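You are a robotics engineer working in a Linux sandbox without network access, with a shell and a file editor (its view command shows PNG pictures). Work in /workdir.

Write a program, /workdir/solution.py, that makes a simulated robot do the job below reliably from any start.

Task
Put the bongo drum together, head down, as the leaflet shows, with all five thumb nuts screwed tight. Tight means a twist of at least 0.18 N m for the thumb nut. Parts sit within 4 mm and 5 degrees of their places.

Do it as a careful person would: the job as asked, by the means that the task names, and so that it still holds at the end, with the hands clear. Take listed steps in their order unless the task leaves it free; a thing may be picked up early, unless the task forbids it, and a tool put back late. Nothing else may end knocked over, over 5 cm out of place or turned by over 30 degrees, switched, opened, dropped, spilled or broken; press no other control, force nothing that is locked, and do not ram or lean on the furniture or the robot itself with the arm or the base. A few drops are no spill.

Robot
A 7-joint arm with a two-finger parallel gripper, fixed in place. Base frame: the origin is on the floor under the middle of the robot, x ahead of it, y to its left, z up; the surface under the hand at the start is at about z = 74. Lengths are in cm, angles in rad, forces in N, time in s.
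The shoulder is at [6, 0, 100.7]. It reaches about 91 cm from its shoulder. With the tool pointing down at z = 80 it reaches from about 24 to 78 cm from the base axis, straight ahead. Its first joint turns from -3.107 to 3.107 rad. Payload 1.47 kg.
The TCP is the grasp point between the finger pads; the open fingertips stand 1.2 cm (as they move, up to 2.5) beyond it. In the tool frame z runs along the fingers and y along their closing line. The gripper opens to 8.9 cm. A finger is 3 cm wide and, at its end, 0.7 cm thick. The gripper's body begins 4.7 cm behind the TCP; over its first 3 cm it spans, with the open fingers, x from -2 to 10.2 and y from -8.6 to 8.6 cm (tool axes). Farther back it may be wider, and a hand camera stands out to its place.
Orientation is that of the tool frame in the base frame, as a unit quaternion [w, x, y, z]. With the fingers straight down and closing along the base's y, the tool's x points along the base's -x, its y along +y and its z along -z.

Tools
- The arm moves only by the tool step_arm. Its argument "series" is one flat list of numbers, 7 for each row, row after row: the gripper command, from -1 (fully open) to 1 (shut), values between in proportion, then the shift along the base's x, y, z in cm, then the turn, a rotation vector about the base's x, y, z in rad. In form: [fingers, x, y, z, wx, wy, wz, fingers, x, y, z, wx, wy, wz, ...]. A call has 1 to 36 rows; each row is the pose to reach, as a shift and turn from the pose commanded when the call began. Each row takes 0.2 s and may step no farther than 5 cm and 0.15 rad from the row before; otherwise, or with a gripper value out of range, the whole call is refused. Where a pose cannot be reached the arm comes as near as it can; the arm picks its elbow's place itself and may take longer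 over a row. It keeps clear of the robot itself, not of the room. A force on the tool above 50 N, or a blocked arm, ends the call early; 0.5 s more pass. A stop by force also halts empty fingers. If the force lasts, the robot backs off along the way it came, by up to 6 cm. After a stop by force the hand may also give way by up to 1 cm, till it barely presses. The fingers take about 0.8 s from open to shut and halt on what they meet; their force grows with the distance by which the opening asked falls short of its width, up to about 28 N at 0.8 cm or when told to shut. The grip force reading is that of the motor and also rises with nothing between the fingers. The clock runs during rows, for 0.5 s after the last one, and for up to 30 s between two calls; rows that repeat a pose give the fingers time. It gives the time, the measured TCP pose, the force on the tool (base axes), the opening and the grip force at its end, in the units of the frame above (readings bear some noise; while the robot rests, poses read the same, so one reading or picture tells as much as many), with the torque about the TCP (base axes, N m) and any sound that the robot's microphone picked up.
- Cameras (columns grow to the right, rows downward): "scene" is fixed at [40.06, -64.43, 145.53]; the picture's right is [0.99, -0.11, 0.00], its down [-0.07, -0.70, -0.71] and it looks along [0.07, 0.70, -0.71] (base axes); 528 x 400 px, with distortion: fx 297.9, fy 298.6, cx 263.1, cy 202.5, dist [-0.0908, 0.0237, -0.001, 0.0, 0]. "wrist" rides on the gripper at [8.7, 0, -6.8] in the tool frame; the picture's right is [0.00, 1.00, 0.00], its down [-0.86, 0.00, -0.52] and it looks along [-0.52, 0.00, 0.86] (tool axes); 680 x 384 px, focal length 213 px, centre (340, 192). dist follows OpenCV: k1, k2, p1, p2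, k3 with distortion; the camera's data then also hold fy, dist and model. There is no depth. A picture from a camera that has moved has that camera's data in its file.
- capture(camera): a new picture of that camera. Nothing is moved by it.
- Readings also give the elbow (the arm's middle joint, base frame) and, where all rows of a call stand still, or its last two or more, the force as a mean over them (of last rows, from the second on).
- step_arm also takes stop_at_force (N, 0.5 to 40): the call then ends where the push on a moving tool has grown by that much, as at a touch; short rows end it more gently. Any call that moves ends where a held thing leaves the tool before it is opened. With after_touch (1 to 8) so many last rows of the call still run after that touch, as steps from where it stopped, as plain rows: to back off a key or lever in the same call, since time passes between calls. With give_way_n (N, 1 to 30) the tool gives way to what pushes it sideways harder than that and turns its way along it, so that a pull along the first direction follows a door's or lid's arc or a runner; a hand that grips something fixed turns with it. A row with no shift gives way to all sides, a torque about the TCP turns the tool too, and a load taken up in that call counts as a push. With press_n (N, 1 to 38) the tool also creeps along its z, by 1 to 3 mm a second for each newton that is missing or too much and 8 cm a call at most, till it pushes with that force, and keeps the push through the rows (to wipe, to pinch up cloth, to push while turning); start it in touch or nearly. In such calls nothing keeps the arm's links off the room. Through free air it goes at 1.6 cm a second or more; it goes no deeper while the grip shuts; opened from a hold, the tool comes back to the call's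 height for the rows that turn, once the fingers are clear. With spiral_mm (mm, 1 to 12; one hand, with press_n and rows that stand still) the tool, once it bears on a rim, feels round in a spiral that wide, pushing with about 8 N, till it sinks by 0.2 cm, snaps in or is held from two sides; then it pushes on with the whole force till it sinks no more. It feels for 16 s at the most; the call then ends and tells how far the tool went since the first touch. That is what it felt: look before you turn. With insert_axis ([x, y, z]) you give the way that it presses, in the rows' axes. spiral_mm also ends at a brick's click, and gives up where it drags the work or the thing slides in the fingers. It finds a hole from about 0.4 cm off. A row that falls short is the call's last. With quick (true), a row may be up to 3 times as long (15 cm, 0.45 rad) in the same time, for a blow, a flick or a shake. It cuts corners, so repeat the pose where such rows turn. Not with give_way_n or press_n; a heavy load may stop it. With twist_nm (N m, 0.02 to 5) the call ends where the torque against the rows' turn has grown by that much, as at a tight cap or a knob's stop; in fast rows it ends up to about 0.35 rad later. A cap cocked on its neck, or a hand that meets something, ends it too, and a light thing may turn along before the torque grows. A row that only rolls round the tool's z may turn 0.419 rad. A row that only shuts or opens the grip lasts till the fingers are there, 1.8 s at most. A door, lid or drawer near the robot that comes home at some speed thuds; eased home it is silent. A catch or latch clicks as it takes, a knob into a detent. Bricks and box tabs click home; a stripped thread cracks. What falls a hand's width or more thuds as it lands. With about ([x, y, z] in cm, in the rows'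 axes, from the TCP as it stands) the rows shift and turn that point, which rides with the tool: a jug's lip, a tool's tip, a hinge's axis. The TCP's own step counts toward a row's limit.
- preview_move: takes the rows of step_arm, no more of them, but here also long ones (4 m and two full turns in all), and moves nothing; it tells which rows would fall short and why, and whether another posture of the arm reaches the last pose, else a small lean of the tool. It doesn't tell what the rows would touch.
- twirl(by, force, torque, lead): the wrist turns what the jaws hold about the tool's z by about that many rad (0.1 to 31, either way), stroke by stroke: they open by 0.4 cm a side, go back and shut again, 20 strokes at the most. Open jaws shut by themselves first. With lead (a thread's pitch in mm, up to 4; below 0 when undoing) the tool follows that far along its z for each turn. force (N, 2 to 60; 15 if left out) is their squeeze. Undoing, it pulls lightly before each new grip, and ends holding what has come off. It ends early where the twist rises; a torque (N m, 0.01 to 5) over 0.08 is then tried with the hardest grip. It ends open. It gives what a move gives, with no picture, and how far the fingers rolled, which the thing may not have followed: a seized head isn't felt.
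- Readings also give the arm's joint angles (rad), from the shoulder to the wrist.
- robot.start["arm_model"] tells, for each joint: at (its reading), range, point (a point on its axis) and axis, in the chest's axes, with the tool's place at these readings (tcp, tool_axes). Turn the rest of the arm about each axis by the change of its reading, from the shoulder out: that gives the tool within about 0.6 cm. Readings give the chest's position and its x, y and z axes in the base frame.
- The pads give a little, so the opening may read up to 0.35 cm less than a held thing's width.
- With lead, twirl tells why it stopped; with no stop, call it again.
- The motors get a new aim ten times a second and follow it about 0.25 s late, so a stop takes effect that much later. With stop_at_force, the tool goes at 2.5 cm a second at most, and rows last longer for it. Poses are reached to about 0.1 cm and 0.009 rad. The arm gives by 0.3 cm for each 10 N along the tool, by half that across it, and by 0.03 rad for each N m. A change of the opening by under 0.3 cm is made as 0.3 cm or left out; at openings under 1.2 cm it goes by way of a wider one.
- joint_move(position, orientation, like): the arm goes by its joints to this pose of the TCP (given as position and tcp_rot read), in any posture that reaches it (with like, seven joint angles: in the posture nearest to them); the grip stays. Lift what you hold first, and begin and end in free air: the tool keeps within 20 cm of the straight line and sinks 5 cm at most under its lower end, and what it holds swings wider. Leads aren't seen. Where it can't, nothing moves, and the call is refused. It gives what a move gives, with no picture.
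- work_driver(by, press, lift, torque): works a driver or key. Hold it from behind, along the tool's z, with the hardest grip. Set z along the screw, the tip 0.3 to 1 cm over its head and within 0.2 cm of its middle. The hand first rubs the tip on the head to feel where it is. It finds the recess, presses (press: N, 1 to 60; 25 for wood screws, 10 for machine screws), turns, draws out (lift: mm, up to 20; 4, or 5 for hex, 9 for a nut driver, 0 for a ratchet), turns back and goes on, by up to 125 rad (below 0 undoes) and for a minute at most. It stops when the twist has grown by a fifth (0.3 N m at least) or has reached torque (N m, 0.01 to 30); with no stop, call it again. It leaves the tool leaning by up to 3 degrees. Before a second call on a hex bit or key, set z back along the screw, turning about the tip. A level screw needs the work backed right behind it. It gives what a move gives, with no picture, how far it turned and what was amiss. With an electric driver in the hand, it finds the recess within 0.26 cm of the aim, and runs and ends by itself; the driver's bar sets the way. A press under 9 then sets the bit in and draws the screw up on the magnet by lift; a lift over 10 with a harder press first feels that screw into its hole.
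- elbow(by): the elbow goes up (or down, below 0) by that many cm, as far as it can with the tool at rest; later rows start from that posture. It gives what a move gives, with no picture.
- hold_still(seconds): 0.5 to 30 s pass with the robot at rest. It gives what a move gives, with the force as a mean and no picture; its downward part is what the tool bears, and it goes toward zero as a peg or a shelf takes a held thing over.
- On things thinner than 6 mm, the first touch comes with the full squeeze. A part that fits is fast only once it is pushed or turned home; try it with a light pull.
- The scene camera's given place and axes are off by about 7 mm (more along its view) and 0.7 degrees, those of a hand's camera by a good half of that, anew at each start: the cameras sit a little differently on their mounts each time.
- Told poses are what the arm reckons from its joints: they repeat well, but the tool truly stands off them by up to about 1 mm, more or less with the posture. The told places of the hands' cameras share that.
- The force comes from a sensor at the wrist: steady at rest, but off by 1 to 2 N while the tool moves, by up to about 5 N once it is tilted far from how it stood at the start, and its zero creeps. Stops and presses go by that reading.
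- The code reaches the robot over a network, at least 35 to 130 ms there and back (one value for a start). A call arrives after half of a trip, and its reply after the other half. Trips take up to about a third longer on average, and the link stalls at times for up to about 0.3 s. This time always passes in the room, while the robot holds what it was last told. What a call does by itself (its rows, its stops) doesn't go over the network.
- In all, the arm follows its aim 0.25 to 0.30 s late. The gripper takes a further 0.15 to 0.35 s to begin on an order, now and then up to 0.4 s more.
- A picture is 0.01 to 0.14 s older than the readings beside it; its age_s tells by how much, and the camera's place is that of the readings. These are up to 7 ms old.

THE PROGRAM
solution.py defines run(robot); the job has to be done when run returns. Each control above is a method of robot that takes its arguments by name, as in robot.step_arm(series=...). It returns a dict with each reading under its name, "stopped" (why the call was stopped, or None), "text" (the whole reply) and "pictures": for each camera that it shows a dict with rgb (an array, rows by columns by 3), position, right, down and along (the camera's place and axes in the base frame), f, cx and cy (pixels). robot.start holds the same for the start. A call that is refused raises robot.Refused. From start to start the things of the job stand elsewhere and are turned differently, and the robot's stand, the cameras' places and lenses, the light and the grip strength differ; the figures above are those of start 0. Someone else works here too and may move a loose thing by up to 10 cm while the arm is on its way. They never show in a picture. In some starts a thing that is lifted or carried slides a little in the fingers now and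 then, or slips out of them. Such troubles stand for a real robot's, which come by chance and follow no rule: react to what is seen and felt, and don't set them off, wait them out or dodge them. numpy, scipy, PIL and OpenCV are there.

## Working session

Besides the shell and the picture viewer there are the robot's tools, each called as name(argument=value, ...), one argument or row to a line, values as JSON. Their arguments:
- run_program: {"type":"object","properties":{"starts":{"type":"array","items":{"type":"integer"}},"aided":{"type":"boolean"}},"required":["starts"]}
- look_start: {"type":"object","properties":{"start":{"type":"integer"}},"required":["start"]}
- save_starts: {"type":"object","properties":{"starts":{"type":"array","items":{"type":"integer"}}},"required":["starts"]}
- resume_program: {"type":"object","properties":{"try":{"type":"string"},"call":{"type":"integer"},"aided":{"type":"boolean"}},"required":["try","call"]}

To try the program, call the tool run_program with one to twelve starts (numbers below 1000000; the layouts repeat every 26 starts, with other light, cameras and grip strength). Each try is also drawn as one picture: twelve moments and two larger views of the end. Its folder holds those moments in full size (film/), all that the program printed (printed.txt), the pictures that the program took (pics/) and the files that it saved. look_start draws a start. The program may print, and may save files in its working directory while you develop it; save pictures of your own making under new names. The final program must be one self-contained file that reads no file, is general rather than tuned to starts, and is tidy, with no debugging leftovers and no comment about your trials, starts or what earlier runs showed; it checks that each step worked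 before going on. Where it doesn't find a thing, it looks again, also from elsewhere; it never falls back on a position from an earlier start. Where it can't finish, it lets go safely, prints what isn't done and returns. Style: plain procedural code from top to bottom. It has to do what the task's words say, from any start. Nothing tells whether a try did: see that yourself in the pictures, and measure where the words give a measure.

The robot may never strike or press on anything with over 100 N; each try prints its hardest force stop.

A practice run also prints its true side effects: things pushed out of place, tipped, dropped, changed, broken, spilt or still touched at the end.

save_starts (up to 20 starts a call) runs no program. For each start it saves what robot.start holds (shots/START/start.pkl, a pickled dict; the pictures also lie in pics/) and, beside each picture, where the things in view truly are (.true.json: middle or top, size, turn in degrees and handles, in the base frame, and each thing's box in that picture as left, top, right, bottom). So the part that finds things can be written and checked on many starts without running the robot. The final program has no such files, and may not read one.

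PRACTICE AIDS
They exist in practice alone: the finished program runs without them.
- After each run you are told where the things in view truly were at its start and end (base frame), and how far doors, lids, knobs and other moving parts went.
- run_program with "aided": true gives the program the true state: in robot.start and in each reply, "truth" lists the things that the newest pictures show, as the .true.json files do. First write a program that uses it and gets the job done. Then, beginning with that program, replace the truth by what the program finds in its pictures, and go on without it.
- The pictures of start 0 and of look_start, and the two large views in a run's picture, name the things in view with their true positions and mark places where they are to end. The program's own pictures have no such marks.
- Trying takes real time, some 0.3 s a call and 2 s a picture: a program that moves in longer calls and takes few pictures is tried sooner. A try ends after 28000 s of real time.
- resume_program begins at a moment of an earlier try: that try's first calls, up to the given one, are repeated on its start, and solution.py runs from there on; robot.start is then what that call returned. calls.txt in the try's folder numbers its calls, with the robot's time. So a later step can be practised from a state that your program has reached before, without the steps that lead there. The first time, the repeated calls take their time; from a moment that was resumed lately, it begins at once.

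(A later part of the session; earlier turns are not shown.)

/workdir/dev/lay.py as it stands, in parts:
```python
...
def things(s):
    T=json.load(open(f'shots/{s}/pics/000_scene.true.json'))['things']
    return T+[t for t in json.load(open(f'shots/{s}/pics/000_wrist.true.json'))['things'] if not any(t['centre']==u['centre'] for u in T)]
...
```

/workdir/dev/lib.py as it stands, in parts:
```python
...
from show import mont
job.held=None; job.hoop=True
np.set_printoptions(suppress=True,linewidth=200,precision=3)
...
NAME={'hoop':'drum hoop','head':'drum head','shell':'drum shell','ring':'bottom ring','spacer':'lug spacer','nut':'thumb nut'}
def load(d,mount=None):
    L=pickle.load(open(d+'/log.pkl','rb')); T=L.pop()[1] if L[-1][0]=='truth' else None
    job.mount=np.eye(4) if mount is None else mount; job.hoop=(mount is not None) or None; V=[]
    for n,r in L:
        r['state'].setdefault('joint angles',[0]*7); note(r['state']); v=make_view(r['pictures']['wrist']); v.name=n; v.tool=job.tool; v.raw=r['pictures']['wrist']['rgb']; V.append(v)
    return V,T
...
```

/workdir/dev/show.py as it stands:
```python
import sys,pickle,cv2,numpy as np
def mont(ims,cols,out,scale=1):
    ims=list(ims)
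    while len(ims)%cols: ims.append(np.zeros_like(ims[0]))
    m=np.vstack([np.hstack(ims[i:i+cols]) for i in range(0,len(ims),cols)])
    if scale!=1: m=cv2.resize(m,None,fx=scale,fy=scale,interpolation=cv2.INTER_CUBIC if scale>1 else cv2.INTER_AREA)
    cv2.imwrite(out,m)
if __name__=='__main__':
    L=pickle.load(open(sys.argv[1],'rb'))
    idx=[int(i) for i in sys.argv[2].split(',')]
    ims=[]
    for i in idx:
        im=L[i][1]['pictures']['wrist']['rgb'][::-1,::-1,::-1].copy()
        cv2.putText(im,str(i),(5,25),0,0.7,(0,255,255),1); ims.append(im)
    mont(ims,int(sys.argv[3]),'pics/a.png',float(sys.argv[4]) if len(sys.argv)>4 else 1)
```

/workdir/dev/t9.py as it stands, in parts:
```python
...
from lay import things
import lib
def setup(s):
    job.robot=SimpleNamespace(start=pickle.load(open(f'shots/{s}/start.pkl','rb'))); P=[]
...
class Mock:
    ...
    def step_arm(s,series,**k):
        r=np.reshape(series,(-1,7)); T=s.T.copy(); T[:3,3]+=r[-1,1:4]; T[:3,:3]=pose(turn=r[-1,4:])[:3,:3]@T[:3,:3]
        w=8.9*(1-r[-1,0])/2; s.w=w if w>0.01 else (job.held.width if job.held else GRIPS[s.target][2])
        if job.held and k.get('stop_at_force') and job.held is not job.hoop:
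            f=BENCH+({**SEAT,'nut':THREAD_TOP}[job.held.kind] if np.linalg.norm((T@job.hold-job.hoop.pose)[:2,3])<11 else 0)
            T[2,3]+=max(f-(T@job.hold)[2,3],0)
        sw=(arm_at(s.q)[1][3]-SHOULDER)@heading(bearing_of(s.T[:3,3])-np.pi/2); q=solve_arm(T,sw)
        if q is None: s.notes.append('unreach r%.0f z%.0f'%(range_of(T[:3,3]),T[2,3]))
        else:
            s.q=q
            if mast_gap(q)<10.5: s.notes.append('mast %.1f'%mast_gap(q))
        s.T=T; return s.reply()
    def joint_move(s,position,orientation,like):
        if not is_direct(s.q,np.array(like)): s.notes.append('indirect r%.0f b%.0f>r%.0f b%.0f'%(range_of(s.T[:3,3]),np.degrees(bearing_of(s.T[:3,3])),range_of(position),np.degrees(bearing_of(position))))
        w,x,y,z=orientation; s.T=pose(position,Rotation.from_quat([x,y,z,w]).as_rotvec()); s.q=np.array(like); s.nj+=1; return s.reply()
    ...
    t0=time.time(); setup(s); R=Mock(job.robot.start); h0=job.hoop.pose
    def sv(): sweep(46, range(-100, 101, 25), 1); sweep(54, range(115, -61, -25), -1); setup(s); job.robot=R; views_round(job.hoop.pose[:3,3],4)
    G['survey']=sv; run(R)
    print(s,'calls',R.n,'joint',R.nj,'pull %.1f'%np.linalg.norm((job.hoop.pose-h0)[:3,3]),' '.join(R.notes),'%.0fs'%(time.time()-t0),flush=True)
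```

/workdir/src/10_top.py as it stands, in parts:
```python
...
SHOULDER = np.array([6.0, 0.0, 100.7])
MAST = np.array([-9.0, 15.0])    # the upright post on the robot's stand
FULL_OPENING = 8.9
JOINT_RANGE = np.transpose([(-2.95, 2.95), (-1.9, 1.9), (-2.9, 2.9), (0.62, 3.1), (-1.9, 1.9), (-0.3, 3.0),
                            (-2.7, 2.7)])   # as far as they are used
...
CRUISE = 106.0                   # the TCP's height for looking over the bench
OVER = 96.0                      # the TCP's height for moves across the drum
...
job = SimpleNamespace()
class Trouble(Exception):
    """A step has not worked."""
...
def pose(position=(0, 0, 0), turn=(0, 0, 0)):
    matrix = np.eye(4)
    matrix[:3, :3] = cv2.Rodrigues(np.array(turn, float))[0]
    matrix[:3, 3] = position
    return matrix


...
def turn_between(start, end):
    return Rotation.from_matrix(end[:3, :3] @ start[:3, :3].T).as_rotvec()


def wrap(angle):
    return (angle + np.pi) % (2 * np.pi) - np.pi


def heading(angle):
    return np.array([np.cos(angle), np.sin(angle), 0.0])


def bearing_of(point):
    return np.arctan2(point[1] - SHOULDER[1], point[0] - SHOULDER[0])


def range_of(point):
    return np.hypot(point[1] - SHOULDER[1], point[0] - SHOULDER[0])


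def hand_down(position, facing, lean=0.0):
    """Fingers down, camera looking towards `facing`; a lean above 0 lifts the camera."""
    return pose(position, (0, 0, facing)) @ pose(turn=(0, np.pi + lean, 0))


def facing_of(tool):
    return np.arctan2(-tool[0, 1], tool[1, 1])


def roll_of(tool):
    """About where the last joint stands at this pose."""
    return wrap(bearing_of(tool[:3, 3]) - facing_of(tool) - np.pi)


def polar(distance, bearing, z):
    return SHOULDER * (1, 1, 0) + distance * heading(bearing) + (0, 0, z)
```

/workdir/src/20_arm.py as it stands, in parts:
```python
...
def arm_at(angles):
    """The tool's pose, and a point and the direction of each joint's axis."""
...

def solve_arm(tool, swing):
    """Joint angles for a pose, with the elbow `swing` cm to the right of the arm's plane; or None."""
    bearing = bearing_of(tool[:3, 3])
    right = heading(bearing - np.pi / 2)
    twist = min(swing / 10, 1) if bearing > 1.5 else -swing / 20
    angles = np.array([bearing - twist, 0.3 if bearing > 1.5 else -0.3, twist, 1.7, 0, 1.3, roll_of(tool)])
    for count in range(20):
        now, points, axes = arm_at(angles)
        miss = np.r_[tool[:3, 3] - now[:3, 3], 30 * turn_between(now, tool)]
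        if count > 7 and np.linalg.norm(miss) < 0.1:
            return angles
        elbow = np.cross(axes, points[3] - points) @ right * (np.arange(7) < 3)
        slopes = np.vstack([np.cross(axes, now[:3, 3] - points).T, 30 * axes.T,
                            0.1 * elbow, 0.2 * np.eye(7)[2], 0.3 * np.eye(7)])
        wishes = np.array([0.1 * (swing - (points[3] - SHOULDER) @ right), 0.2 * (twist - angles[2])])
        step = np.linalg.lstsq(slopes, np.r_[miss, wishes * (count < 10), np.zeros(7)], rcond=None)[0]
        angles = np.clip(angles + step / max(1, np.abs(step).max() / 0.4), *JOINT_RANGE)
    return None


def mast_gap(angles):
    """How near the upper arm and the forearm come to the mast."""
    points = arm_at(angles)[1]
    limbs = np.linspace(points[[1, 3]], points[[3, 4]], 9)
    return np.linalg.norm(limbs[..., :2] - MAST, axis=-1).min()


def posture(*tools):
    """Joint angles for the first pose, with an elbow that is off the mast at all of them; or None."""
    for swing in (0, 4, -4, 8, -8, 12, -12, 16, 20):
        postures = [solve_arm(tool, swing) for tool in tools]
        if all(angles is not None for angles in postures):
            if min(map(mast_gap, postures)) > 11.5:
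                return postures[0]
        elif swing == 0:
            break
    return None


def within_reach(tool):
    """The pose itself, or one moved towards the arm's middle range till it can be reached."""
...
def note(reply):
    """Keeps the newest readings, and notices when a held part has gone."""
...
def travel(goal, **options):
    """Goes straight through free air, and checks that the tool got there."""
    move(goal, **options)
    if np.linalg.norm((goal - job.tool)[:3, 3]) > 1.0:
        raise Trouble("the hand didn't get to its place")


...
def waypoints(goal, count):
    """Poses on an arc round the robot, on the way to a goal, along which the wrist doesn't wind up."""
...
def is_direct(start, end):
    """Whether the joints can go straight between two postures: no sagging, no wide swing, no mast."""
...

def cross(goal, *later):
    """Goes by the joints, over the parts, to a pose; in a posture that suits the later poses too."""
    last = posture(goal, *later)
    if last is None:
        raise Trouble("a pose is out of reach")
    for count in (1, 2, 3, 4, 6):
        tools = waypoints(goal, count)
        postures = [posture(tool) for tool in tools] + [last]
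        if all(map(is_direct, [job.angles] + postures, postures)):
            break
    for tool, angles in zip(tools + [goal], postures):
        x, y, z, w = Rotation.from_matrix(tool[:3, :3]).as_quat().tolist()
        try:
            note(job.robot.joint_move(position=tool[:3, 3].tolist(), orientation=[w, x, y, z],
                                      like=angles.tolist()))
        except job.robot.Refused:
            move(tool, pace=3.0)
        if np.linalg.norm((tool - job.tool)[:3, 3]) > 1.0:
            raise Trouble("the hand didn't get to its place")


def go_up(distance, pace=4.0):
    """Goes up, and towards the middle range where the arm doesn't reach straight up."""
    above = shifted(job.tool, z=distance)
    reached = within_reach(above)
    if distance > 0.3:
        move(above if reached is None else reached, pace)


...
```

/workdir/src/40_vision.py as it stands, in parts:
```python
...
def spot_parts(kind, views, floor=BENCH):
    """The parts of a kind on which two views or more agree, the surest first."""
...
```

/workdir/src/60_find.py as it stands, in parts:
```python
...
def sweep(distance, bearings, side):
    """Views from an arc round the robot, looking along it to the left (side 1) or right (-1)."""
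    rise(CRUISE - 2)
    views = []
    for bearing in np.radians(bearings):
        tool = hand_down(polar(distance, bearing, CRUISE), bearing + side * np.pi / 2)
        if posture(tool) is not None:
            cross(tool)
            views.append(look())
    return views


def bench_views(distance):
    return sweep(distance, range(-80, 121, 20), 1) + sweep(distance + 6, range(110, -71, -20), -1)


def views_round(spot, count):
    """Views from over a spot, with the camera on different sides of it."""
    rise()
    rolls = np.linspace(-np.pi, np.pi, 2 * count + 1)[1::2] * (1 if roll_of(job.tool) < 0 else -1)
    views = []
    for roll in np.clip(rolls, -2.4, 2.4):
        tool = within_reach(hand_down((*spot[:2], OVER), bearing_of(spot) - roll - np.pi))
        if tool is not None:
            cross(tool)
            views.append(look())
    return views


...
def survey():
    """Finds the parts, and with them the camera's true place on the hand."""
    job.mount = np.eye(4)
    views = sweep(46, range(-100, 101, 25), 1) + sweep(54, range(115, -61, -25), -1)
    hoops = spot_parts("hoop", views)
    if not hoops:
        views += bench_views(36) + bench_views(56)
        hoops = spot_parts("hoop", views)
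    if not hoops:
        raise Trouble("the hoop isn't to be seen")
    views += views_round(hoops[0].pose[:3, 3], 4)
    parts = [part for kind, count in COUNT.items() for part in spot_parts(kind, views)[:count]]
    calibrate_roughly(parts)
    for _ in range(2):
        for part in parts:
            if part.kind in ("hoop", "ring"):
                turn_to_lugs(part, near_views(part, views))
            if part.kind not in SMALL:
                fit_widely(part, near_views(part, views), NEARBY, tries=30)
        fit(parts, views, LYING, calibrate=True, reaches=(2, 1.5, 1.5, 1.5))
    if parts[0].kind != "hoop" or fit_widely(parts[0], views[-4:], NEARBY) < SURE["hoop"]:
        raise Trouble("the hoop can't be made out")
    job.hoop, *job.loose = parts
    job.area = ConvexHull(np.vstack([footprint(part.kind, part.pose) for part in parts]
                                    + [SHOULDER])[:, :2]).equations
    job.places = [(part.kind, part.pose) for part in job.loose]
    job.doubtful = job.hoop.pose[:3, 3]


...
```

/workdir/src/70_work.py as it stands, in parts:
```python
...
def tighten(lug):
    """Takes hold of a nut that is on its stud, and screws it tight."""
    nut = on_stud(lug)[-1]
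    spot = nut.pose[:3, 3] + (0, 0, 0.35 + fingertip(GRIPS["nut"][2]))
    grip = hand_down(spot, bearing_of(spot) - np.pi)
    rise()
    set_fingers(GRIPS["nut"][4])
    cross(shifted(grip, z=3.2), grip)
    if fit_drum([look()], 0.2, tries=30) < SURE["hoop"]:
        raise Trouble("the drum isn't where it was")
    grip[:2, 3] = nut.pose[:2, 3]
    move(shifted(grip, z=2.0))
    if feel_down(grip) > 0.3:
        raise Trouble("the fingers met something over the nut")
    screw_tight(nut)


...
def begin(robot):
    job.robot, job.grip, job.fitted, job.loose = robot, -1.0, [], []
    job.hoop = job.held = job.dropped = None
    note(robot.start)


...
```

```bash
cd /workdir && cat > dev/t22.py <<'E'
from lib import *
from lay import things
for s in range(26):
    T=things(s); o=[]
    for k in NAME:
        L=[t for t in T if t['name']==NAME[k]]
        o.append(k[:2]+' '+' '.join('%.0f/%.0f'%(range_of(t['centre']),np.degrees(bearing_of(t['centre']))) for t in L))
    print(s,' | '.join(o))
E
python dev/t22.py
```

```text
0 ho 51/37 | he 41/73 | sh 60/64 | ri 63/15 | sp 35/13 34/48 29/32 44/55 49/-5 | nu 36/56 57/-7 49/5 34/23 41/5
1 ho 44/52 | he 51/83 | sh 78/73 | ri 61/21 | sp 40/8 37/3 45/2 49/13 58/-3 | nu 40/19 56/-13 62/42 62/2 53/4
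2 ho 59/73 | he 44/104 | sh 71/103 | ri 76/52 | sp 59/44 43/65 67/30 43/55 64/40 | nu 48/58 58/51 68/37 47/50 51/42
3 ho 52/82 | he 45/115 | sh 69/111 | ri 58/54 | sp 47/36 32/63 44/41 65/36 | nu 34/45 40/54 75/55 31/85 72/45
4 ho 44/-15 | he 27/34 | sh 51/23 | ri 55/-40 | sp 31/-34 17/-6 63/-67 33/-59 47/-55 | nu 29/-53 29/-10 41/-47 50/-61 21/-26
5 ho 54/71 | he 38/108 | sh 61/104 | ri 69/50 | sp 38/51 52/42 44/47 79/35 68/30 | nu 33/87 65/32 33/58 62/27 60/35
6 ho 41/-6 | he 35/47 | sh 61/24 | ri 55/-39 | sp 24/-42 20/-9 48/-55 49/-69 44/-50 | nu 49/-62 37/-45 59/-60 65/-69 43/-57
7 ho 46/90 | he 46/130 | sh 63/114 | ri 58/64 | sp 43/51 60/34 48/36 61/49 47/43 | nu 63/90 36/65 32/101 64/39 37/53
8 ho 62/85 | he 54/118 | sh 73/110 | ri 72/60 | sp 41/106 57/69 53/51 57/40 65/45 | nu 47/70 78/46 49/55 60/53 41/88
9 ho 56/71 | he 47/100 | sh 72/101 | ri 80/45 | sp 47/46 40/51 70/59 61/53 67/39 | nu 51/49 72/70 44/57 65/59 76/33
10 ho 52/77 | he 38/112 | sh 58/102 | ri 66/54 | sp 69/38 40/58 56/39 50/52 61/29 | nu 31/77 75/34 50/41 53/34 79/44
11 ho 54/33 | he 46/68 | sh 64/55 | ri 69/13 | sp 44/17 58/5 54/12 39/31 40/23 | nu 83/4 70/35 65/-2 64/-11 47/9
12 ho 56/84 | he 52/121 | sh 73/113 | ri 70/65 | sp 50/66 51/55 63/48 65/38 61/54 | nu 56/43 55/61 39/85 69/49 55/50
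13 ho 57/84 | he 49/108 | sh 68/104 | ri 72/61 | sp 75/39 72/44 42/87 53/57 85/54 | nu 51/66 58/55 72/75 64/51 65/46
14 ho 49/74 | he 37/118 | sh 58/104 | ri 67/53 | sp 30/71 51/44 79/43 48/39 59/41 | nu 67/81 66/76 72/30 47/49 56/35
15 ho 38/-7 | he 32/43 | sh 51/28 | ri 52/-34 | sp 19/-33 48/-57 21/9 45/-50 50/-70 | nu 53/4 25/-30 39/-48 29/-39 57/-58
16 ho 56/44 | he 54/73 | sh 75/67 | ri 79/12 | sp 53/-2 45/20 34/43 41/13 63/4 | nu 36/73 40/25 51/26 51/18 73/-5
17 ho 39/-21 | he 26/30 | sh 48/11 | ri 67/-50 | sp 47/-59 55/-65 52/-44 24/-40 48/-68 | nu 67/-67 25/-27 56/-23 41/-61 52/-69
18 ho 52/68 | he 37/100 | sh 57/98 | ri 71/50 | sp 59/33 52/45 65/37 49/38 83/43 | nu 34/67 29/77 44/43 68/24 73/31
19 ho 62/30 | he 44/65 | sh 63/56 | ri 82/5 | sp 45/34 44/45 40/37 66/-4 71/-13 | nu 51/13 55/9 68/15 44/11 48/21
20 ho 49/84 | he 44/118 | sh 71/110 | ri 66/57 | sp 50/49 75/73 53/40 47/62 67/37 | nu 66/83 73/40 57/68 48/55 63/33
21 ho 41/-10 | he 37/34 | sh 63/24 | ri 56/-37 | sp 46/-52 42/-49 21/8 23/-16 65/-60 | nu 56/-63 42/-58 35/-40 62/-67 58/-55
22 ho 52/77 | he 41/104 | sh 64/105 | ri 73/55 | sp 73/73 73/37 59/38 50/49 52/44 | nu 38/68 62/35 55/52 64/43 40/59
23 ho 55/81 | he 44/114 | sh 66/111 | ri 71/58 | sp 42/58 67/43 59/38 51/60 54/40 | nu 39/95 56/48 34/85 36/75 61/42
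24 ho 54/92 | he 44/130 | sh 65/116 | ri 62/62 | sp 26/104 38/93 41/49 34/62 62/38 | nu 54/37 39/77 43/57 50/44 69/40
25 ho 39/-21 | he 29/24 | sh 48/12 | ri 67/-51 | sp 22/-22 40/-64 63/-69 54/-63 70/-69 | nu 45/-39 41/-51 51/-68 26/-46 58/-67
```

```bash
cd /workdir && cp -r src src_v2 && python - <<'E'
import re
p='src/20_arm.py'; s=open(p).read()
s=s.replace('''    twist = min(swing / 10, 1) if bearing > 1.5 else -swing / 20
    angles = np.array([bearing - twist, 0.3 if bearing > 1.5 else -0.3, twist, 1.7, 0, 1.3, roll_of(tool)])
    for count in range(20):''','''    twist = np.clip(1.57 - (range_of(tool[:3, 3]) - 47) / 20, 0.6, 2.6) if job.elbow_out else -swing / 20
    angles = np.array([bearing - twist, 0.4 if job.elbow_out else -0.3, twist, 1.7, 0, 1.3, roll_of(tool)])
    for count in range(20):''')
s=s.replace('''0.1 * elbow, 0.2 * np.eye(7)[2], 0.3 * np.eye(7)])
        wishes = np.array([0.1 * (swing - (points[3] - SHOULDER) @ right), 0.2 * (twist - angles[2])])''','''0.1 * elbow, steady * np.eye(7)[2], 0.3 * np.eye(7)])
        wishes = np.array([0.1 * (swing - (points[3] - SHOULDER) @ right), steady * (twist - angles[2])])''')
s=s.replace('''    for count in range(20):
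        now, points''','''    steady = 0.0 if job.elbow_out else 0.2
    for count in range(20):
        now, points''')
s=s.replace("for swing in (0, 4, -4, 8, -8, 12, -12, 16, 20):","swings = (12, 16, 20) if job.elbow_out else (0, 4, -4, 8, -8, 12, -12)\n    for swing in swings:")
s=s.replace("elif swing == 0:","elif swing == swings[0]:")
open(p,'w').write(s)
E
cat > dev/t23.py <<'E'
from lib import *
job.robot=SimpleNamespace(start=pickle.load(open('shots/0/start.pkl','rb'))); job.elbow_out=True
for z in (76.5,96,106):
  for roll in (0,2.4):
    print('z',z,'roll',roll)
    for b in (20,60,90,105,120,135):
        o=[]
        for r in (22,28,36,44,52,60,66,70):
            t=hand_down(polar(r,np.radians(b),z),np.radians(b)-roll-np.pi); q=posture(t)
            o.append('   -----------------   ' if q is None else '%5.2f %4.2f %4.2f s%2.0f g%2.0f '%(*q[:3],(arm_at(q)[1][3]-SHOULDER)@heading(np.radians(b-90)),mast_gap(q)))
        print('%3d'%b,'|'.join(o))
E
python dev/t23.py
```

```text
z 76.5 roll 0
 20 -2.07 0.55 2.09 s12 g21 |-1.63 0.42 1.78 s12 g21 |-1.06 0.41 1.30 s12 g21 |-0.66 0.51 0.98 s12 g21 |-0.43 0.68 0.83 s12 g21 |-0.29 0.90 0.82 s12 g21 |-0.24 1.20 1.03 s12 g21 |-0.14 1.56 1.57 s 9 g21 
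 60 -1.37 0.55 2.09 s12 g21 |-0.94 0.42 1.78 s12 g21 |-0.36 0.41 1.30 s12 g21 | 0.04 0.51 0.98 s12 g21 | 0.27 0.68 0.83 s12 g21 | 0.41 0.90 0.82 s12 g21 | 0.46 1.20 1.03 s12 g21 | 0.56 1.56 1.57 s 9 g21 
 90 -0.84 0.55 2.09 s12 g19 |-0.41 0.42 1.78 s12 g20 | 0.17 0.41 1.30 s12 g21 | 0.56 0.51 0.98 s12 g21 | 0.80 0.68 0.83 s12 g21 | 0.93 0.90 0.82 s12 g20 | 0.98 1.20 1.03 s12 g20 | 1.08 1.56 1.57 s 9 g19 
105 -0.58 0.55 2.09 s12 g15 |-0.15 0.42 1.78 s12 g15 | 0.43 0.41 1.30 s12 g18 | 0.83 0.51 0.98 s12 g20 | 1.06 0.68 0.83 s12 g19 | 1.19 0.90 0.82 s12 g18 | 1.24 1.20 1.03 s12 g17 | 1.34 1.56 1.57 s 9 g16 
120 -0.11 0.84 1.81 s20 g12 |   -----------------   | 0.69 0.41 1.30 s12 g12 | 1.09 0.51 0.98 s12 g14 | 1.32 0.68 0.83 s12 g16 | 1.45 0.90 0.82 s12 g14 | 1.50 1.20 1.03 s12 g14 | 1.61 1.56 1.57 s 9 g12 
135    -----------------   |   -----------------   |   -----------------   | 1.12 0.84 1.26 s20 g13 | 1.43 0.82 1.03 s16 g14 | 1.57 1.09 1.09 s16 g12 |   -----------------   |   -----------------   
z 76.5 roll 2.4
 20    -----------------   |   -----------------   |   -----------------   |   -----------------   |   -----------------   |   -----------------   |   -----------------   |   -----------------   
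 60    -----------------   |   -----------------   |   -----------------   |   -----------------   |   -----------------   |   -----------------   |   -----------------   |   -----------------   
 90    -----------------   |   -----------------   |   -----------------   |   -----------------   |   -----------------   |   -----------------   |   -----------------   |   -----------------   
105    -----------------   |   -----------------   |   -----------------   |   -----------------   |   -----------------   |   -----------------   |   -----------------   |   -----------------   
120    -----------------   |   -----------------   |   -----------------   |   -----------------   |   -----------------   |   -----------------   |   -----------------   |   -----------------   
135    -----------------   |   -----------------   |   -----------------   |   -----------------   |   -----------------   |   -----------------   |   -----------------   |   -----------------   
z 96 roll 0
 20 -2.31 1.02 2.77 s12 g21 |-2.18 0.78 2.63 s12 g21 |-1.87 0.55 2.33 s12 g21 |-1.33 0.45 1.83 s12 g21 |-0.78 0.53 1.35 s12 g21 |-0.43 0.78 1.19 s12 g21 |-0.20 1.28 1.72 s10 g21 |   -----------------   
 60 -1.62 1.02 2.77 s12 g21 |-1.49 0.78 2.63 s12 g21 |-1.17 0.55 2.33 s12 g21 |-0.63 0.45 1.83 s12 g21 |-0.08 0.53 1.35 s12 g21 | 0.27 0.78 1.19 s12 g21 | 0.49 1.28 1.72 s10 g21 |   -----------------   
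 90 -1.09 1.02 2.77 s12 g18 |-0.96 0.78 2.63 s12 g19 |-0.64 0.55 2.33 s12 g21 |-0.11 0.45 1.83 s12 g21 | 0.44 0.53 1.35 s12 g21 | 0.79 0.78 1.19 s12 g21 | 1.02 1.28 1.72 s10 g19 |   -----------------   
105 -0.83 1.02 2.77 s12 g14 |-0.70 0.78 2.63 s12 g13 |-0.38 0.55 2.33 s12 g16 | 0.15 0.45 1.83 s12 g18 | 0.71 0.53 1.35 s12 g20 | 1.05 0.78 1.19 s12 g19 | 1.28 1.28 1.72 s10 g17 |   -----------------   
120    -----------------   |   -----------------   | 0.06 0.67 2.20 s16 g12 | 0.41 0.45 1.83 s12 g12 | 0.97 0.53 1.35 s12 g14 | 1.32 0.78 1.19 s12 g16 | 1.54 1.28 1.72 s10 g13 |   -----------------   
135    -----------------   |   -----------------   |   -----------------   |   -----------------   | 1.19 0.72 1.50 s16 g12 | 1.51 1.09 1.57 s16 g13 |   -----------------   |   -----------------   
z 96 roll 2.4
 20    -----------------   |   -----------------   |   -----------------   |   -----------------   |   -----------------   |   -----------------   |   -----------------   |   -----------------   
 60    -----------------   |   -----------------   |   -----------------   |   -----------------   |   -----------------   |   -----------------   |   -----------------   |   -----------------   
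 90    -----------------   |   -----------------   |   -----------------   |   -----------------   |   -----------------   |   -----------------   |   -----------------   |   -----------------   
105    -----------------   |   -----------------   |   -----------------   |   -----------------   |   -----------------   |   -----------------   |   -----------------   |   -----------------   
120    -----------------   |   -----------------   |   -----------------   |   -----------------   |   -----------------   |   -----------------   |   -----------------   |   -----------------   
135    -----------------   |   -----------------   |   -----------------   |   -----------------   |   -----------------   |   -----------------   |   -----------------   |   -----------------   
z 106 roll 0
 20 -2.27 0.97 2.84 s12 g21 |-2.15 0.78 2.71 s12 g21 |-1.87 0.57 2.44 s12 g21 |-1.36 0.47 1.98 s12 g21 |-0.78 0.56 1.50 s12 g21 |-0.35 1.02 1.67 s12 g21 |   -----------------   |   -----------------   
 60 -1.57 0.97 2.84 s12 g21 |-1.45 0.78 2.71 s12 g21 |-1.17 0.57 2.44 s12 g21 |-0.66 0.47 1.98 s12 g21 |-0.08 0.56 1.50 s12 g21 | 0.35 1.02 1.67 s12 g21 |   -----------------   |   -----------------   
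 90 -1.05 0.97 2.84 s12 g18 |-0.93 0.78 2.71 s12 g18 |-0.65 0.57 2.44 s12 g21 |-0.14 0.47 1.98 s12 g21 | 0.44 0.56 1.50 s12 g21 | 0.87 1.02 1.67 s12 g20 |   -----------------   |   -----------------   
105 -0.78 0.97 2.84 s12 g14 |-0.67 0.78 2.71 s12 g13 |-0.39 0.57 2.44 s12 g16 | 0.12 0.47 1.98 s12 g18 | 0.70 0.56 1.50 s12 g20 | 1.13 1.02 1.67 s12 g18 |   -----------------   |   -----------------   
120    -----------------   |   -----------------   | 0.09 0.69 2.32 s16 g12 | 0.38 0.47 1.98 s12 g12 | 0.97 0.56 1.50 s12 g15 | 1.40 1.02 1.67 s12 g14 |   -----------------   |   -----------------   
135    -----------------   |   -----------------   |   -----------------   | 0.93 0.87 1.99 s20 g12 | 1.25 0.79 1.69 s16 g12 |   -----------------   |   -----------------   |   -----------------   
z 106 roll 2.4
 20    -----------------   |   -----------------   |   -----------------   |   -----------------   |   -----------------   |   -----------------   |   -----------------   |   -----------------   
 60    -----------------   |   -----------------   |   -----------------   |   -----------------   |   -----------------   |   -----------------   |   -----------------   |   -----------------   
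 90    -----------------   |   -----------------   |   -----------------   |   -----------------   |   -----------------   |   -----------------   |   -----------------   |   -----------------   
105    -----------------   |   -----------------   |   -----------------   |   -----------------   |   -----------------   |   -----------------   |   -----------------   |   -----------------   
120    -----------------   |   -----------------   |   -----------------   |   -----------------   |   -----------------   |   -----------------   |   -----------------   |   -----------------   
135    -----------------   |   -----------------   |   -----------------   |   -----------------   |   -----------------   |   -----------------   |   -----------------   |   -----------------   
```

```bash
cd /workdir && cat > dev/t23.py <<'E'
from lib import *
job.robot=SimpleNamespace(start=pickle.load(open('shots/0/start.pkl','rb'))); job.elbow_out=True
print(job.robot.start['arm_model']['range'])
for z in (76.5,96,106):
  for roll in (0,):
    for b in (60,):
        for r in (22,28,36,44,52,60,66,70):
            t=hand_down(polar(r,np.radians(b),z),np.radians(b)-roll-np.pi); q=posture(t)
            print(z,r,q)
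E
python dev/t23.py
```

```text
[[-3.05433, 3.05433], [-2.02458, 2.05949], [-3.05433, 3.05433], [-0.05236, 3.15905], [-3.05433, 3.05433], [-1.65806, 3.10669], [-3.05433, 3.05433]]
76.5 22 [-1.368  0.545  2.094  3.06  -0.941  0.59   0.599]
76.5 28 [-0.937  0.416  1.778  2.862 -0.872  0.543  0.608]
76.5 36 [-0.357  0.412  1.297  2.597 -0.789  0.574  0.571]
76.5 44 [ 0.04   0.514  0.978  2.314 -0.73   0.657  0.522]
76.5 52 [ 0.272  0.676  0.827  1.999 -0.712  0.783  0.477]
76.5 60 [ 0.407  0.904  0.82   1.62  -0.771  0.969  0.448]
76.5 66 [ 0.457  1.2    1.033  1.242 -1.015  1.23   0.45 ]
76.5 70 [ 0.559  1.564  1.574  0.886 -1.568  1.577  0.398]
96 22 [-1.615  1.018  2.769  2.766 -0.321  1.372  0.342]
96 28 [-1.485  0.778  2.631  2.628 -0.371  1.246  0.353]
96 36 [-1.168  0.547  2.327  2.403 -0.423  1.168  0.366]
96 44 [-0.634  0.45   1.831  2.138 -0.473  1.171  0.374]
96 52 [-0.079  0.527  1.349  1.822 -0.545  1.243  0.382]
96 60 [ 0.268  0.78   1.185  1.416 -0.72   1.418  0.406]
96 66 [ 0.494  1.282  1.723  0.95  -1.417  1.858  0.441]
96 70 None
106 22 [-1.57   0.969  2.843  2.466 -0.245  1.622  0.339]
106 28 [-1.454  0.779  2.715  2.352 -0.295  1.523  0.342]
106 36 [-1.17   0.572  2.44   2.153 -0.359  1.453  0.35 ]
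106 44 [-0.665  0.471  1.976  1.899 -0.433  1.452  0.362]
106 52 [-0.082  0.556  1.502  1.573 -0.554  1.533  0.385]
106 60 [ 0.349  1.025  1.673  1.075 -1.116  1.901  0.483]
106 66 None
106 70 None
```

```bash
cd /workdir && python - <<'E'
p='src/20_arm.py'; s=open(p).read()
a=s.index('def solve_arm'); b=s.index('def mast_gap')
s=s[:a]+'''def solve_arm(tool, swing):
    """Joint angles for a pose, with the elbow about `swing` cm to the right of the arm's plane; or None."""
    distance, bearing = range_of(tool[:3, 3]), bearing_of(tool[:3, 3])
    right, swing = heading(bearing - np.pi / 2), swing * min((84 - distance) / 36, 1)
    if job.elbow_out:
        twist, slant, steady = np.clip(3.9 - distance / 20, 0.6, 2.6), 0.4, 0.0
    else:
        twist, slant, steady = -swing / 20, -0.3, 0.2
    angles = np.array([bearing - twist, slant, twist, 1.7, 0, 1.3, roll_of(tool)])
    for count in range(20):
        now, points, axes = arm_at(angles)
        miss = np.r_[tool[:3, 3] - now[:3, 3], 30 * turn_between(now, tool)]
        if count > 7 and np.linalg.norm(miss) < 0.1:
            return angles
        elbow = np.cross(axes, points[3] - points) @ right * (np.arange(7) < 3)
        slopes = np.vstack([np.cross(axes, now[:3, 3] - points).T, 30 * axes.T,
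                            0.1 * elbow, steady * np.eye(7)[2], 0.3 * np.eye(7)])
        wishes = np.array([0.1 * (swing - (points[3] - SHOULDER) @ right), steady * (twist - angles[2])])
        step = np.linalg.lstsq(slopes, np.r_[miss, wishes * (count < 10), np.zeros(7)], rcond=None)[0]
        angles = np.clip(angles + step / max(1, np.abs(step).max() / 0.4), *JOINT_RANGE)
    return None


'''+s[b:]
s=s.replace("(12, 16, 20) if job.elbow_out","(12, 16, 20, 26) if job.elbow_out")
a=s.index('def cross'); b=s.index('def go_up')
s=s[:a]+'''def move_joints(tool, angles):
    x, y, z, w = Rotation.from_matrix(tool[:3, :3]).as_quat().tolist()
    note(job.robot.joint_move(position=tool[:3, 3].tolist(), orientation=[w, x, y, z], like=angles.tolist()))


def cross(goal, *later):
    """Goes over the parts to a pose, in a posture that suits the later poses too."""
    last = posture(goal, *later)
    if last is None:
        raise Trouble("a pose is out of reach")
    for count in (1, 2, 3, 4, 6):
        tools = waypoints(goal, count)
        postures = [posture(tool) for tool in tools] + [last]
        if all(map(is_direct, [job.angles] + postures, postures)):
            break
    for tool, angles in zip(tools + [goal], postures):
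        with suppress(job.robot.Refused):
            if is_direct(job.angles, angles) or not job.held and job.tool[2, 3] > CRUISE - 3:
                move_joints(tool, angles)
        if np.linalg.norm(np.r_[(tool - job.tool)[:3, 3], 20 * turn_between(job.tool, tool)]) > 1.0:
            travel(tool, pace=3.0)


def swing_elbow_out():
    """Takes up postures with the elbow well to the right, for work on the side of the mast."""
    tool = hand_down(polar(57, 0.8, CRUISE), 0.8 + np.pi)
    cross(tool)
    job.elbow_out = True
    move_joints(tool, posture(tool))


'''+s[b:]
open(p,'w').write(s)
p='src/10_top.py'; s=open(p).read()
s=s.replace("return wrap(bearing_of(tool[:3, 3]) - facing_of(tool) - np.pi)","return wrap(bearing_of(tool[:3, 3]) - facing_of(tool) - np.pi + 0.45 * job.elbow_out)\n\n\ndef rolled(position, roll):\n    \"\"\"The upright hand at a position, with the last joint at about `roll`.\"\"\"\n    return hand_down(position, roll_of(hand_down(position, roll)))")
open(p,'w').write(s)
p='src/60_find.py'; s=open(p).read()
s=s.replace('''    return sweep(distance, range(-80, 121, 20), 1) + sweep(distance + 6, range(110, -71, -20), -1)''','''    bearings = np.degrees(bearing_of(job.hoop.pose[:3, 3])) + np.arange(-80, 61, 20)
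    return sweep(distance, bearings, 1) + sweep(distance + 6, bearings[::-1] + 10, -1)''')
s=s.replace("within_reach(hand_down((*spot[:2], OVER), bearing_of(spot) - roll - np.pi))","within_reach(rolled((*spot[:2], OVER), roll))")
s=s.replace('''    views = sweep(46, range(-100, 101, 25), 1) + sweep(54, range(115, -61, -25), -1)
    hoops = spot_parts("hoop", views)
    if not hoops:
        views += bench_views(36) + bench_views(56)
        hoops = spot_parts("hoop", views)
    if not hoops:
        raise Trouble("the hoop isn't to be seen")
''','''    views = []
    for distance in (46, 36, 54):
        views += sweep(distance, range(-100, 101, 25), 1) + sweep(distance + 8, range(90, -61, -25), -1)
        hoops = spot_parts("hoop", views)
        if hoops:
            break
    else:
        raise Trouble("the hoop isn't to be seen")
    if bearing_of(hoops[0].pose[:3, 3]) > 1.0:
        swing_elbow_out()
        views += sweep(54, (120, 100), -1)
''')
open(p,'w').write(s)
p='src/70_work.py'; s=open(p).read()
s=s.replace("grip = hand_down(spot, bearing_of(spot) - np.pi)","grip = rolled(spot, 0)")
s=s.replace("job.robot, job.grip, job.fitted, job.loose = robot, -1.0, [], []","job.robot, job.grip, job.elbow_out, job.fitted, job.loose = robot, -1.0, False, [], []")
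open(p,'w').write(s)
p='dev/lib.py'; s=open(p).read()
s=s.replace("job.held=None; job.hoop=True","job.held=None; job.hoop=True; job.elbow_out=False")
open(p,'w').write(s)
p='dev/t9.py'; s=open(p).read()
s=s.replace("def sv(): sweep(46, range(-100, 101, 25), 1); sweep(54, range(115, -61, -25), -1); setup(s); job.robot=R; views_round(job.hoop.pose[:3,3],4)",
"""def sv():
        sweep(46, range(-100, 101, 25), 1); sweep(54, range(90, -61, -25), -1); setup(s); job.robot=R
        if bearing_of(job.hoop.pose[:3,3])>1: swing_elbow_out(); sweep(54,(120,100),-1)
        views_round(job.hoop.pose[:3,3],4)
        if 'B' in os.environ: bench_views(46); bench_views(58); bench_views(34)""")
s=s.replace("import lib\n","import lib,os\n")
s=s.replace("        sw=(arm_at(s.q)[1][3]-SHOULDER)@heading(bearing_of(s.T[:3,3])-np.pi/2); q=solve_arm(T,sw)",
"""        if np.linalg.norm((T-s.T)[:2,3])>6 and job.held is not job.hoop and T[2,3]>85 and abs((T-s.T)[2,3])<5: s.notes.append('STEP r%.0f b%.0f>r%.0f b%.0f'%(range_of(s.T[:3,3]),np.degrees(bearing_of(s.T[:3,3])),range_of(T[:3,3]),np.degrees(bearing_of(T[:3,3]))))
        sw=(arm_at(s.q)[1][3]-SHOULDER)@heading(bearing_of(s.T[:3,3])-np.pi/2)/min((84-range_of(s.T[:3,3]))/36,1); q=solve_arm(T,sw)""")
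open(p,'w').write(s)
E
(B=1 timeout 560 python dev/t9.py 7 24 8 > /tmp/a.txt 2>&1 &  B=1 timeout 560 python dev/t9.py 12 18 4 > /tmp/b.txt 2>&1; wait); cat /tmp/a.txt /tmp/b.txt
```

```text
The drum is together, and its nuts are tight.
7 calls 387 joint 173 pull 0.0 indirect r57 b46>r57 b46 nu:r32,l0.2,g0.9 6s
The drum is together, and its nuts are tight.
24 calls 373 joint 172 pull 0.0 indirect r57 b46>r57 b46 sp:r38,l-0.0,g0.9 5s
The drum is together, and its nuts are tight.
8 calls 399 joint 176 pull 4.5 indirect r57 b46>r57 b46 nu:r78,l0.3,g10.0 nu:r41,l-0.0,g0.9 9s
The drum is together, and its nuts are tight.
12 calls 368 joint 167 pull 0.0 indirect r57 b46>r57 b46 6s
The drum is together, and its nuts are tight.
18 calls 411 joint 186 pull 0.0 indirect r57 b46>r57 b46 sp:r83,l0.6,g10.0 12s
The drum is together, and its nuts are tight.
4 calls 392 joint 167 pull 0.0 sp:r17,l0.3,g4.8 10s
```

```bash
cd /workdir && python - <<'E'
p='src/10_top.py'; s=open(p).read()
s=s.replace("- np.pi + 0.45 * job.elbow_out)","- np.pi + ELBOW_ROLL * job.elbow_out)")
s=s.replace("return hand_down(position, roll_of(hand_down(position, roll)))","return hand_down(position, bearing_of(position) - roll - np.pi + ELBOW_ROLL * job.elbow_out)")
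s=s.replace("FULL_OPENING = 8.9\n","ELBOW_ROLL = 0.45                # what the last joint makes up for when the elbow is out\nFULL_OPENING = 8.9\n")
open(p,'w').write(s)
E
cat > dev/t23.py <<'E'
from lib import *
job.robot=SimpleNamespace(start=pickle.load(open('shots/0/start.pkl','rb')))
for r in (50,54,57,59):
    job.elbow_out=False; t=hand_down(polar(r,0.8,CRUISE),0.8+np.pi); a=posture(t); job.elbow_out=True; b=posture(t)
    print(r,a,b); print(np.array([arm_at(q)[0][:3,3]-t[:3,3] for q in np.linspace(a,b,5)])[1:4].round(1).tolist())
E
python dev/t23.py; (timeout 560 python dev/t9.py 0 1 2 5 6 9 10 11 13 > /tmp/a.txt 2>&1 &  timeout 560 python dev/t9.py 14 15 16 17 19 20 21 22 23 25 > /tmp/b.txt 2>&1; wait); cat /tmp/a.txt /tmp/b.txt | grep -v together
```

```text
50 [ 0.8    0.071  0.     1.69  -0.     1.381  0.   ] [-0.464  0.482  1.576  1.666 -0.484  1.488  0.355]
[[-0.6, 0.4, -4.4], [-1.1, 0.7, -6.5], [-1.0, 0.8, -5.2]]
54 [ 0.8    0.215  0.     1.508 -0.     1.419  0.   ] [-0.176  0.511  1.31   1.484 -0.493  1.521  0.326]
[[-0.6, 0.4, -3.2], [-1.0, 0.6, -4.6], [-0.8, 0.6, -3.6]]
57 [ 0.8    0.332  0.     1.347 -0.     1.463  0.   ] [ 0.02   0.571  1.151  1.323 -0.516  1.564  0.307]
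[[-0.6, 0.3, -2.6], [-1.0, 0.5, -3.7], [-0.8, 0.5, -2.8]]
59 [ 0.8    0.418  0.     1.222 -0.     1.501  0.   ] [ 0.132  0.634  1.083  1.196 -0.551  1.607  0.298]
[[-0.7, 0.3, -2.4], [-1.0, 0.5, -3.3], [-0.8, 0.5, -2.5]]
0 calls 312 joint 111 pull 0.0  4s
1 calls 326 joint 126 pull 0.0 sh:r78,l0.3,g10.0 9s
2 calls 325 joint 125 pull 0.0 indirect r57 b46>r57 b46 4s
5 calls 336 joint 124 pull 0.0 indirect r57 b46>r57 b46 sp:r79,l0.3,g10.0 7s
6 calls 333 joint 121 pull 0.0 sp:r20,l0.2,g3.5 7s
9 calls 370 joint 134 pull 0.0 indirect r57 b46>r57 b46 ri:r80,l0.3,g10.0 nu:r44,l-0.0,g0.8 nu:r76,l0.2,g10.0 nu:r65,l0.2,g0.7 9s
10 calls 359 joint 135 pull 0.0 indirect r57 b46>r57 b46 nu:r75,l0.2,g10.0 nu:r79,l0.4,g10.0 10s
11 calls 344 joint 119 pull 0.0 sp:r44,l0.1,g1.0 nu:r83,l0.6,g10.0 nu:r70,l-0.0,g0.3 12s
13 calls 408 joint 148 pull 0.0 indirect r43 b114>r44 b78 indirect r57 b46>r57 b46 sp:r75,l0.2,g3.1 sp:r85,l0.7,g10.0 sp:r42,l-0.1,g0.7 15s
14 calls 367 joint 131 pull 0.0 indirect r57 b46>r57 b46 sp:r79,l0.3,g10.0 9s
15 calls 343 joint 119 pull 0.0 sp:r19,l0.2,g1.4 nu:r25,l-0.0,g1.0 8s
16 calls 332 joint 120 pull 0.0 indirect r40 b-1>r42 b-34 sh:r75,l0.2,g10.0 ri:r79,l0.2,g10.0 8s
17 calls 328 joint 116 pull 0.0 nu:r25,l0.1,g0.7 5s
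19 calls 359 joint 126 pull 4.7 ri:r81,l0.3,g10.0 sp:r45,l0.8,g0.7 nu:r48,l0.2,g0.6 8s
20 calls 358 joint 134 pull 0.0 indirect r57 b46>r57 b46 sp:r75,l0.2,g10.0 7s
21 calls 334 joint 122 pull 0.0  6s
22 calls 355 joint 131 pull 0.0 indirect r57 b46>r57 b46 6s
23 calls 322 joint 122 pull 0.0 indirect r57 b46>r57 b46 4s
25 calls 332 joint 120 pull 0.0 sp:r22,l0.2,g0.7 nu:r45,l-0.0,g0.6 5s
```

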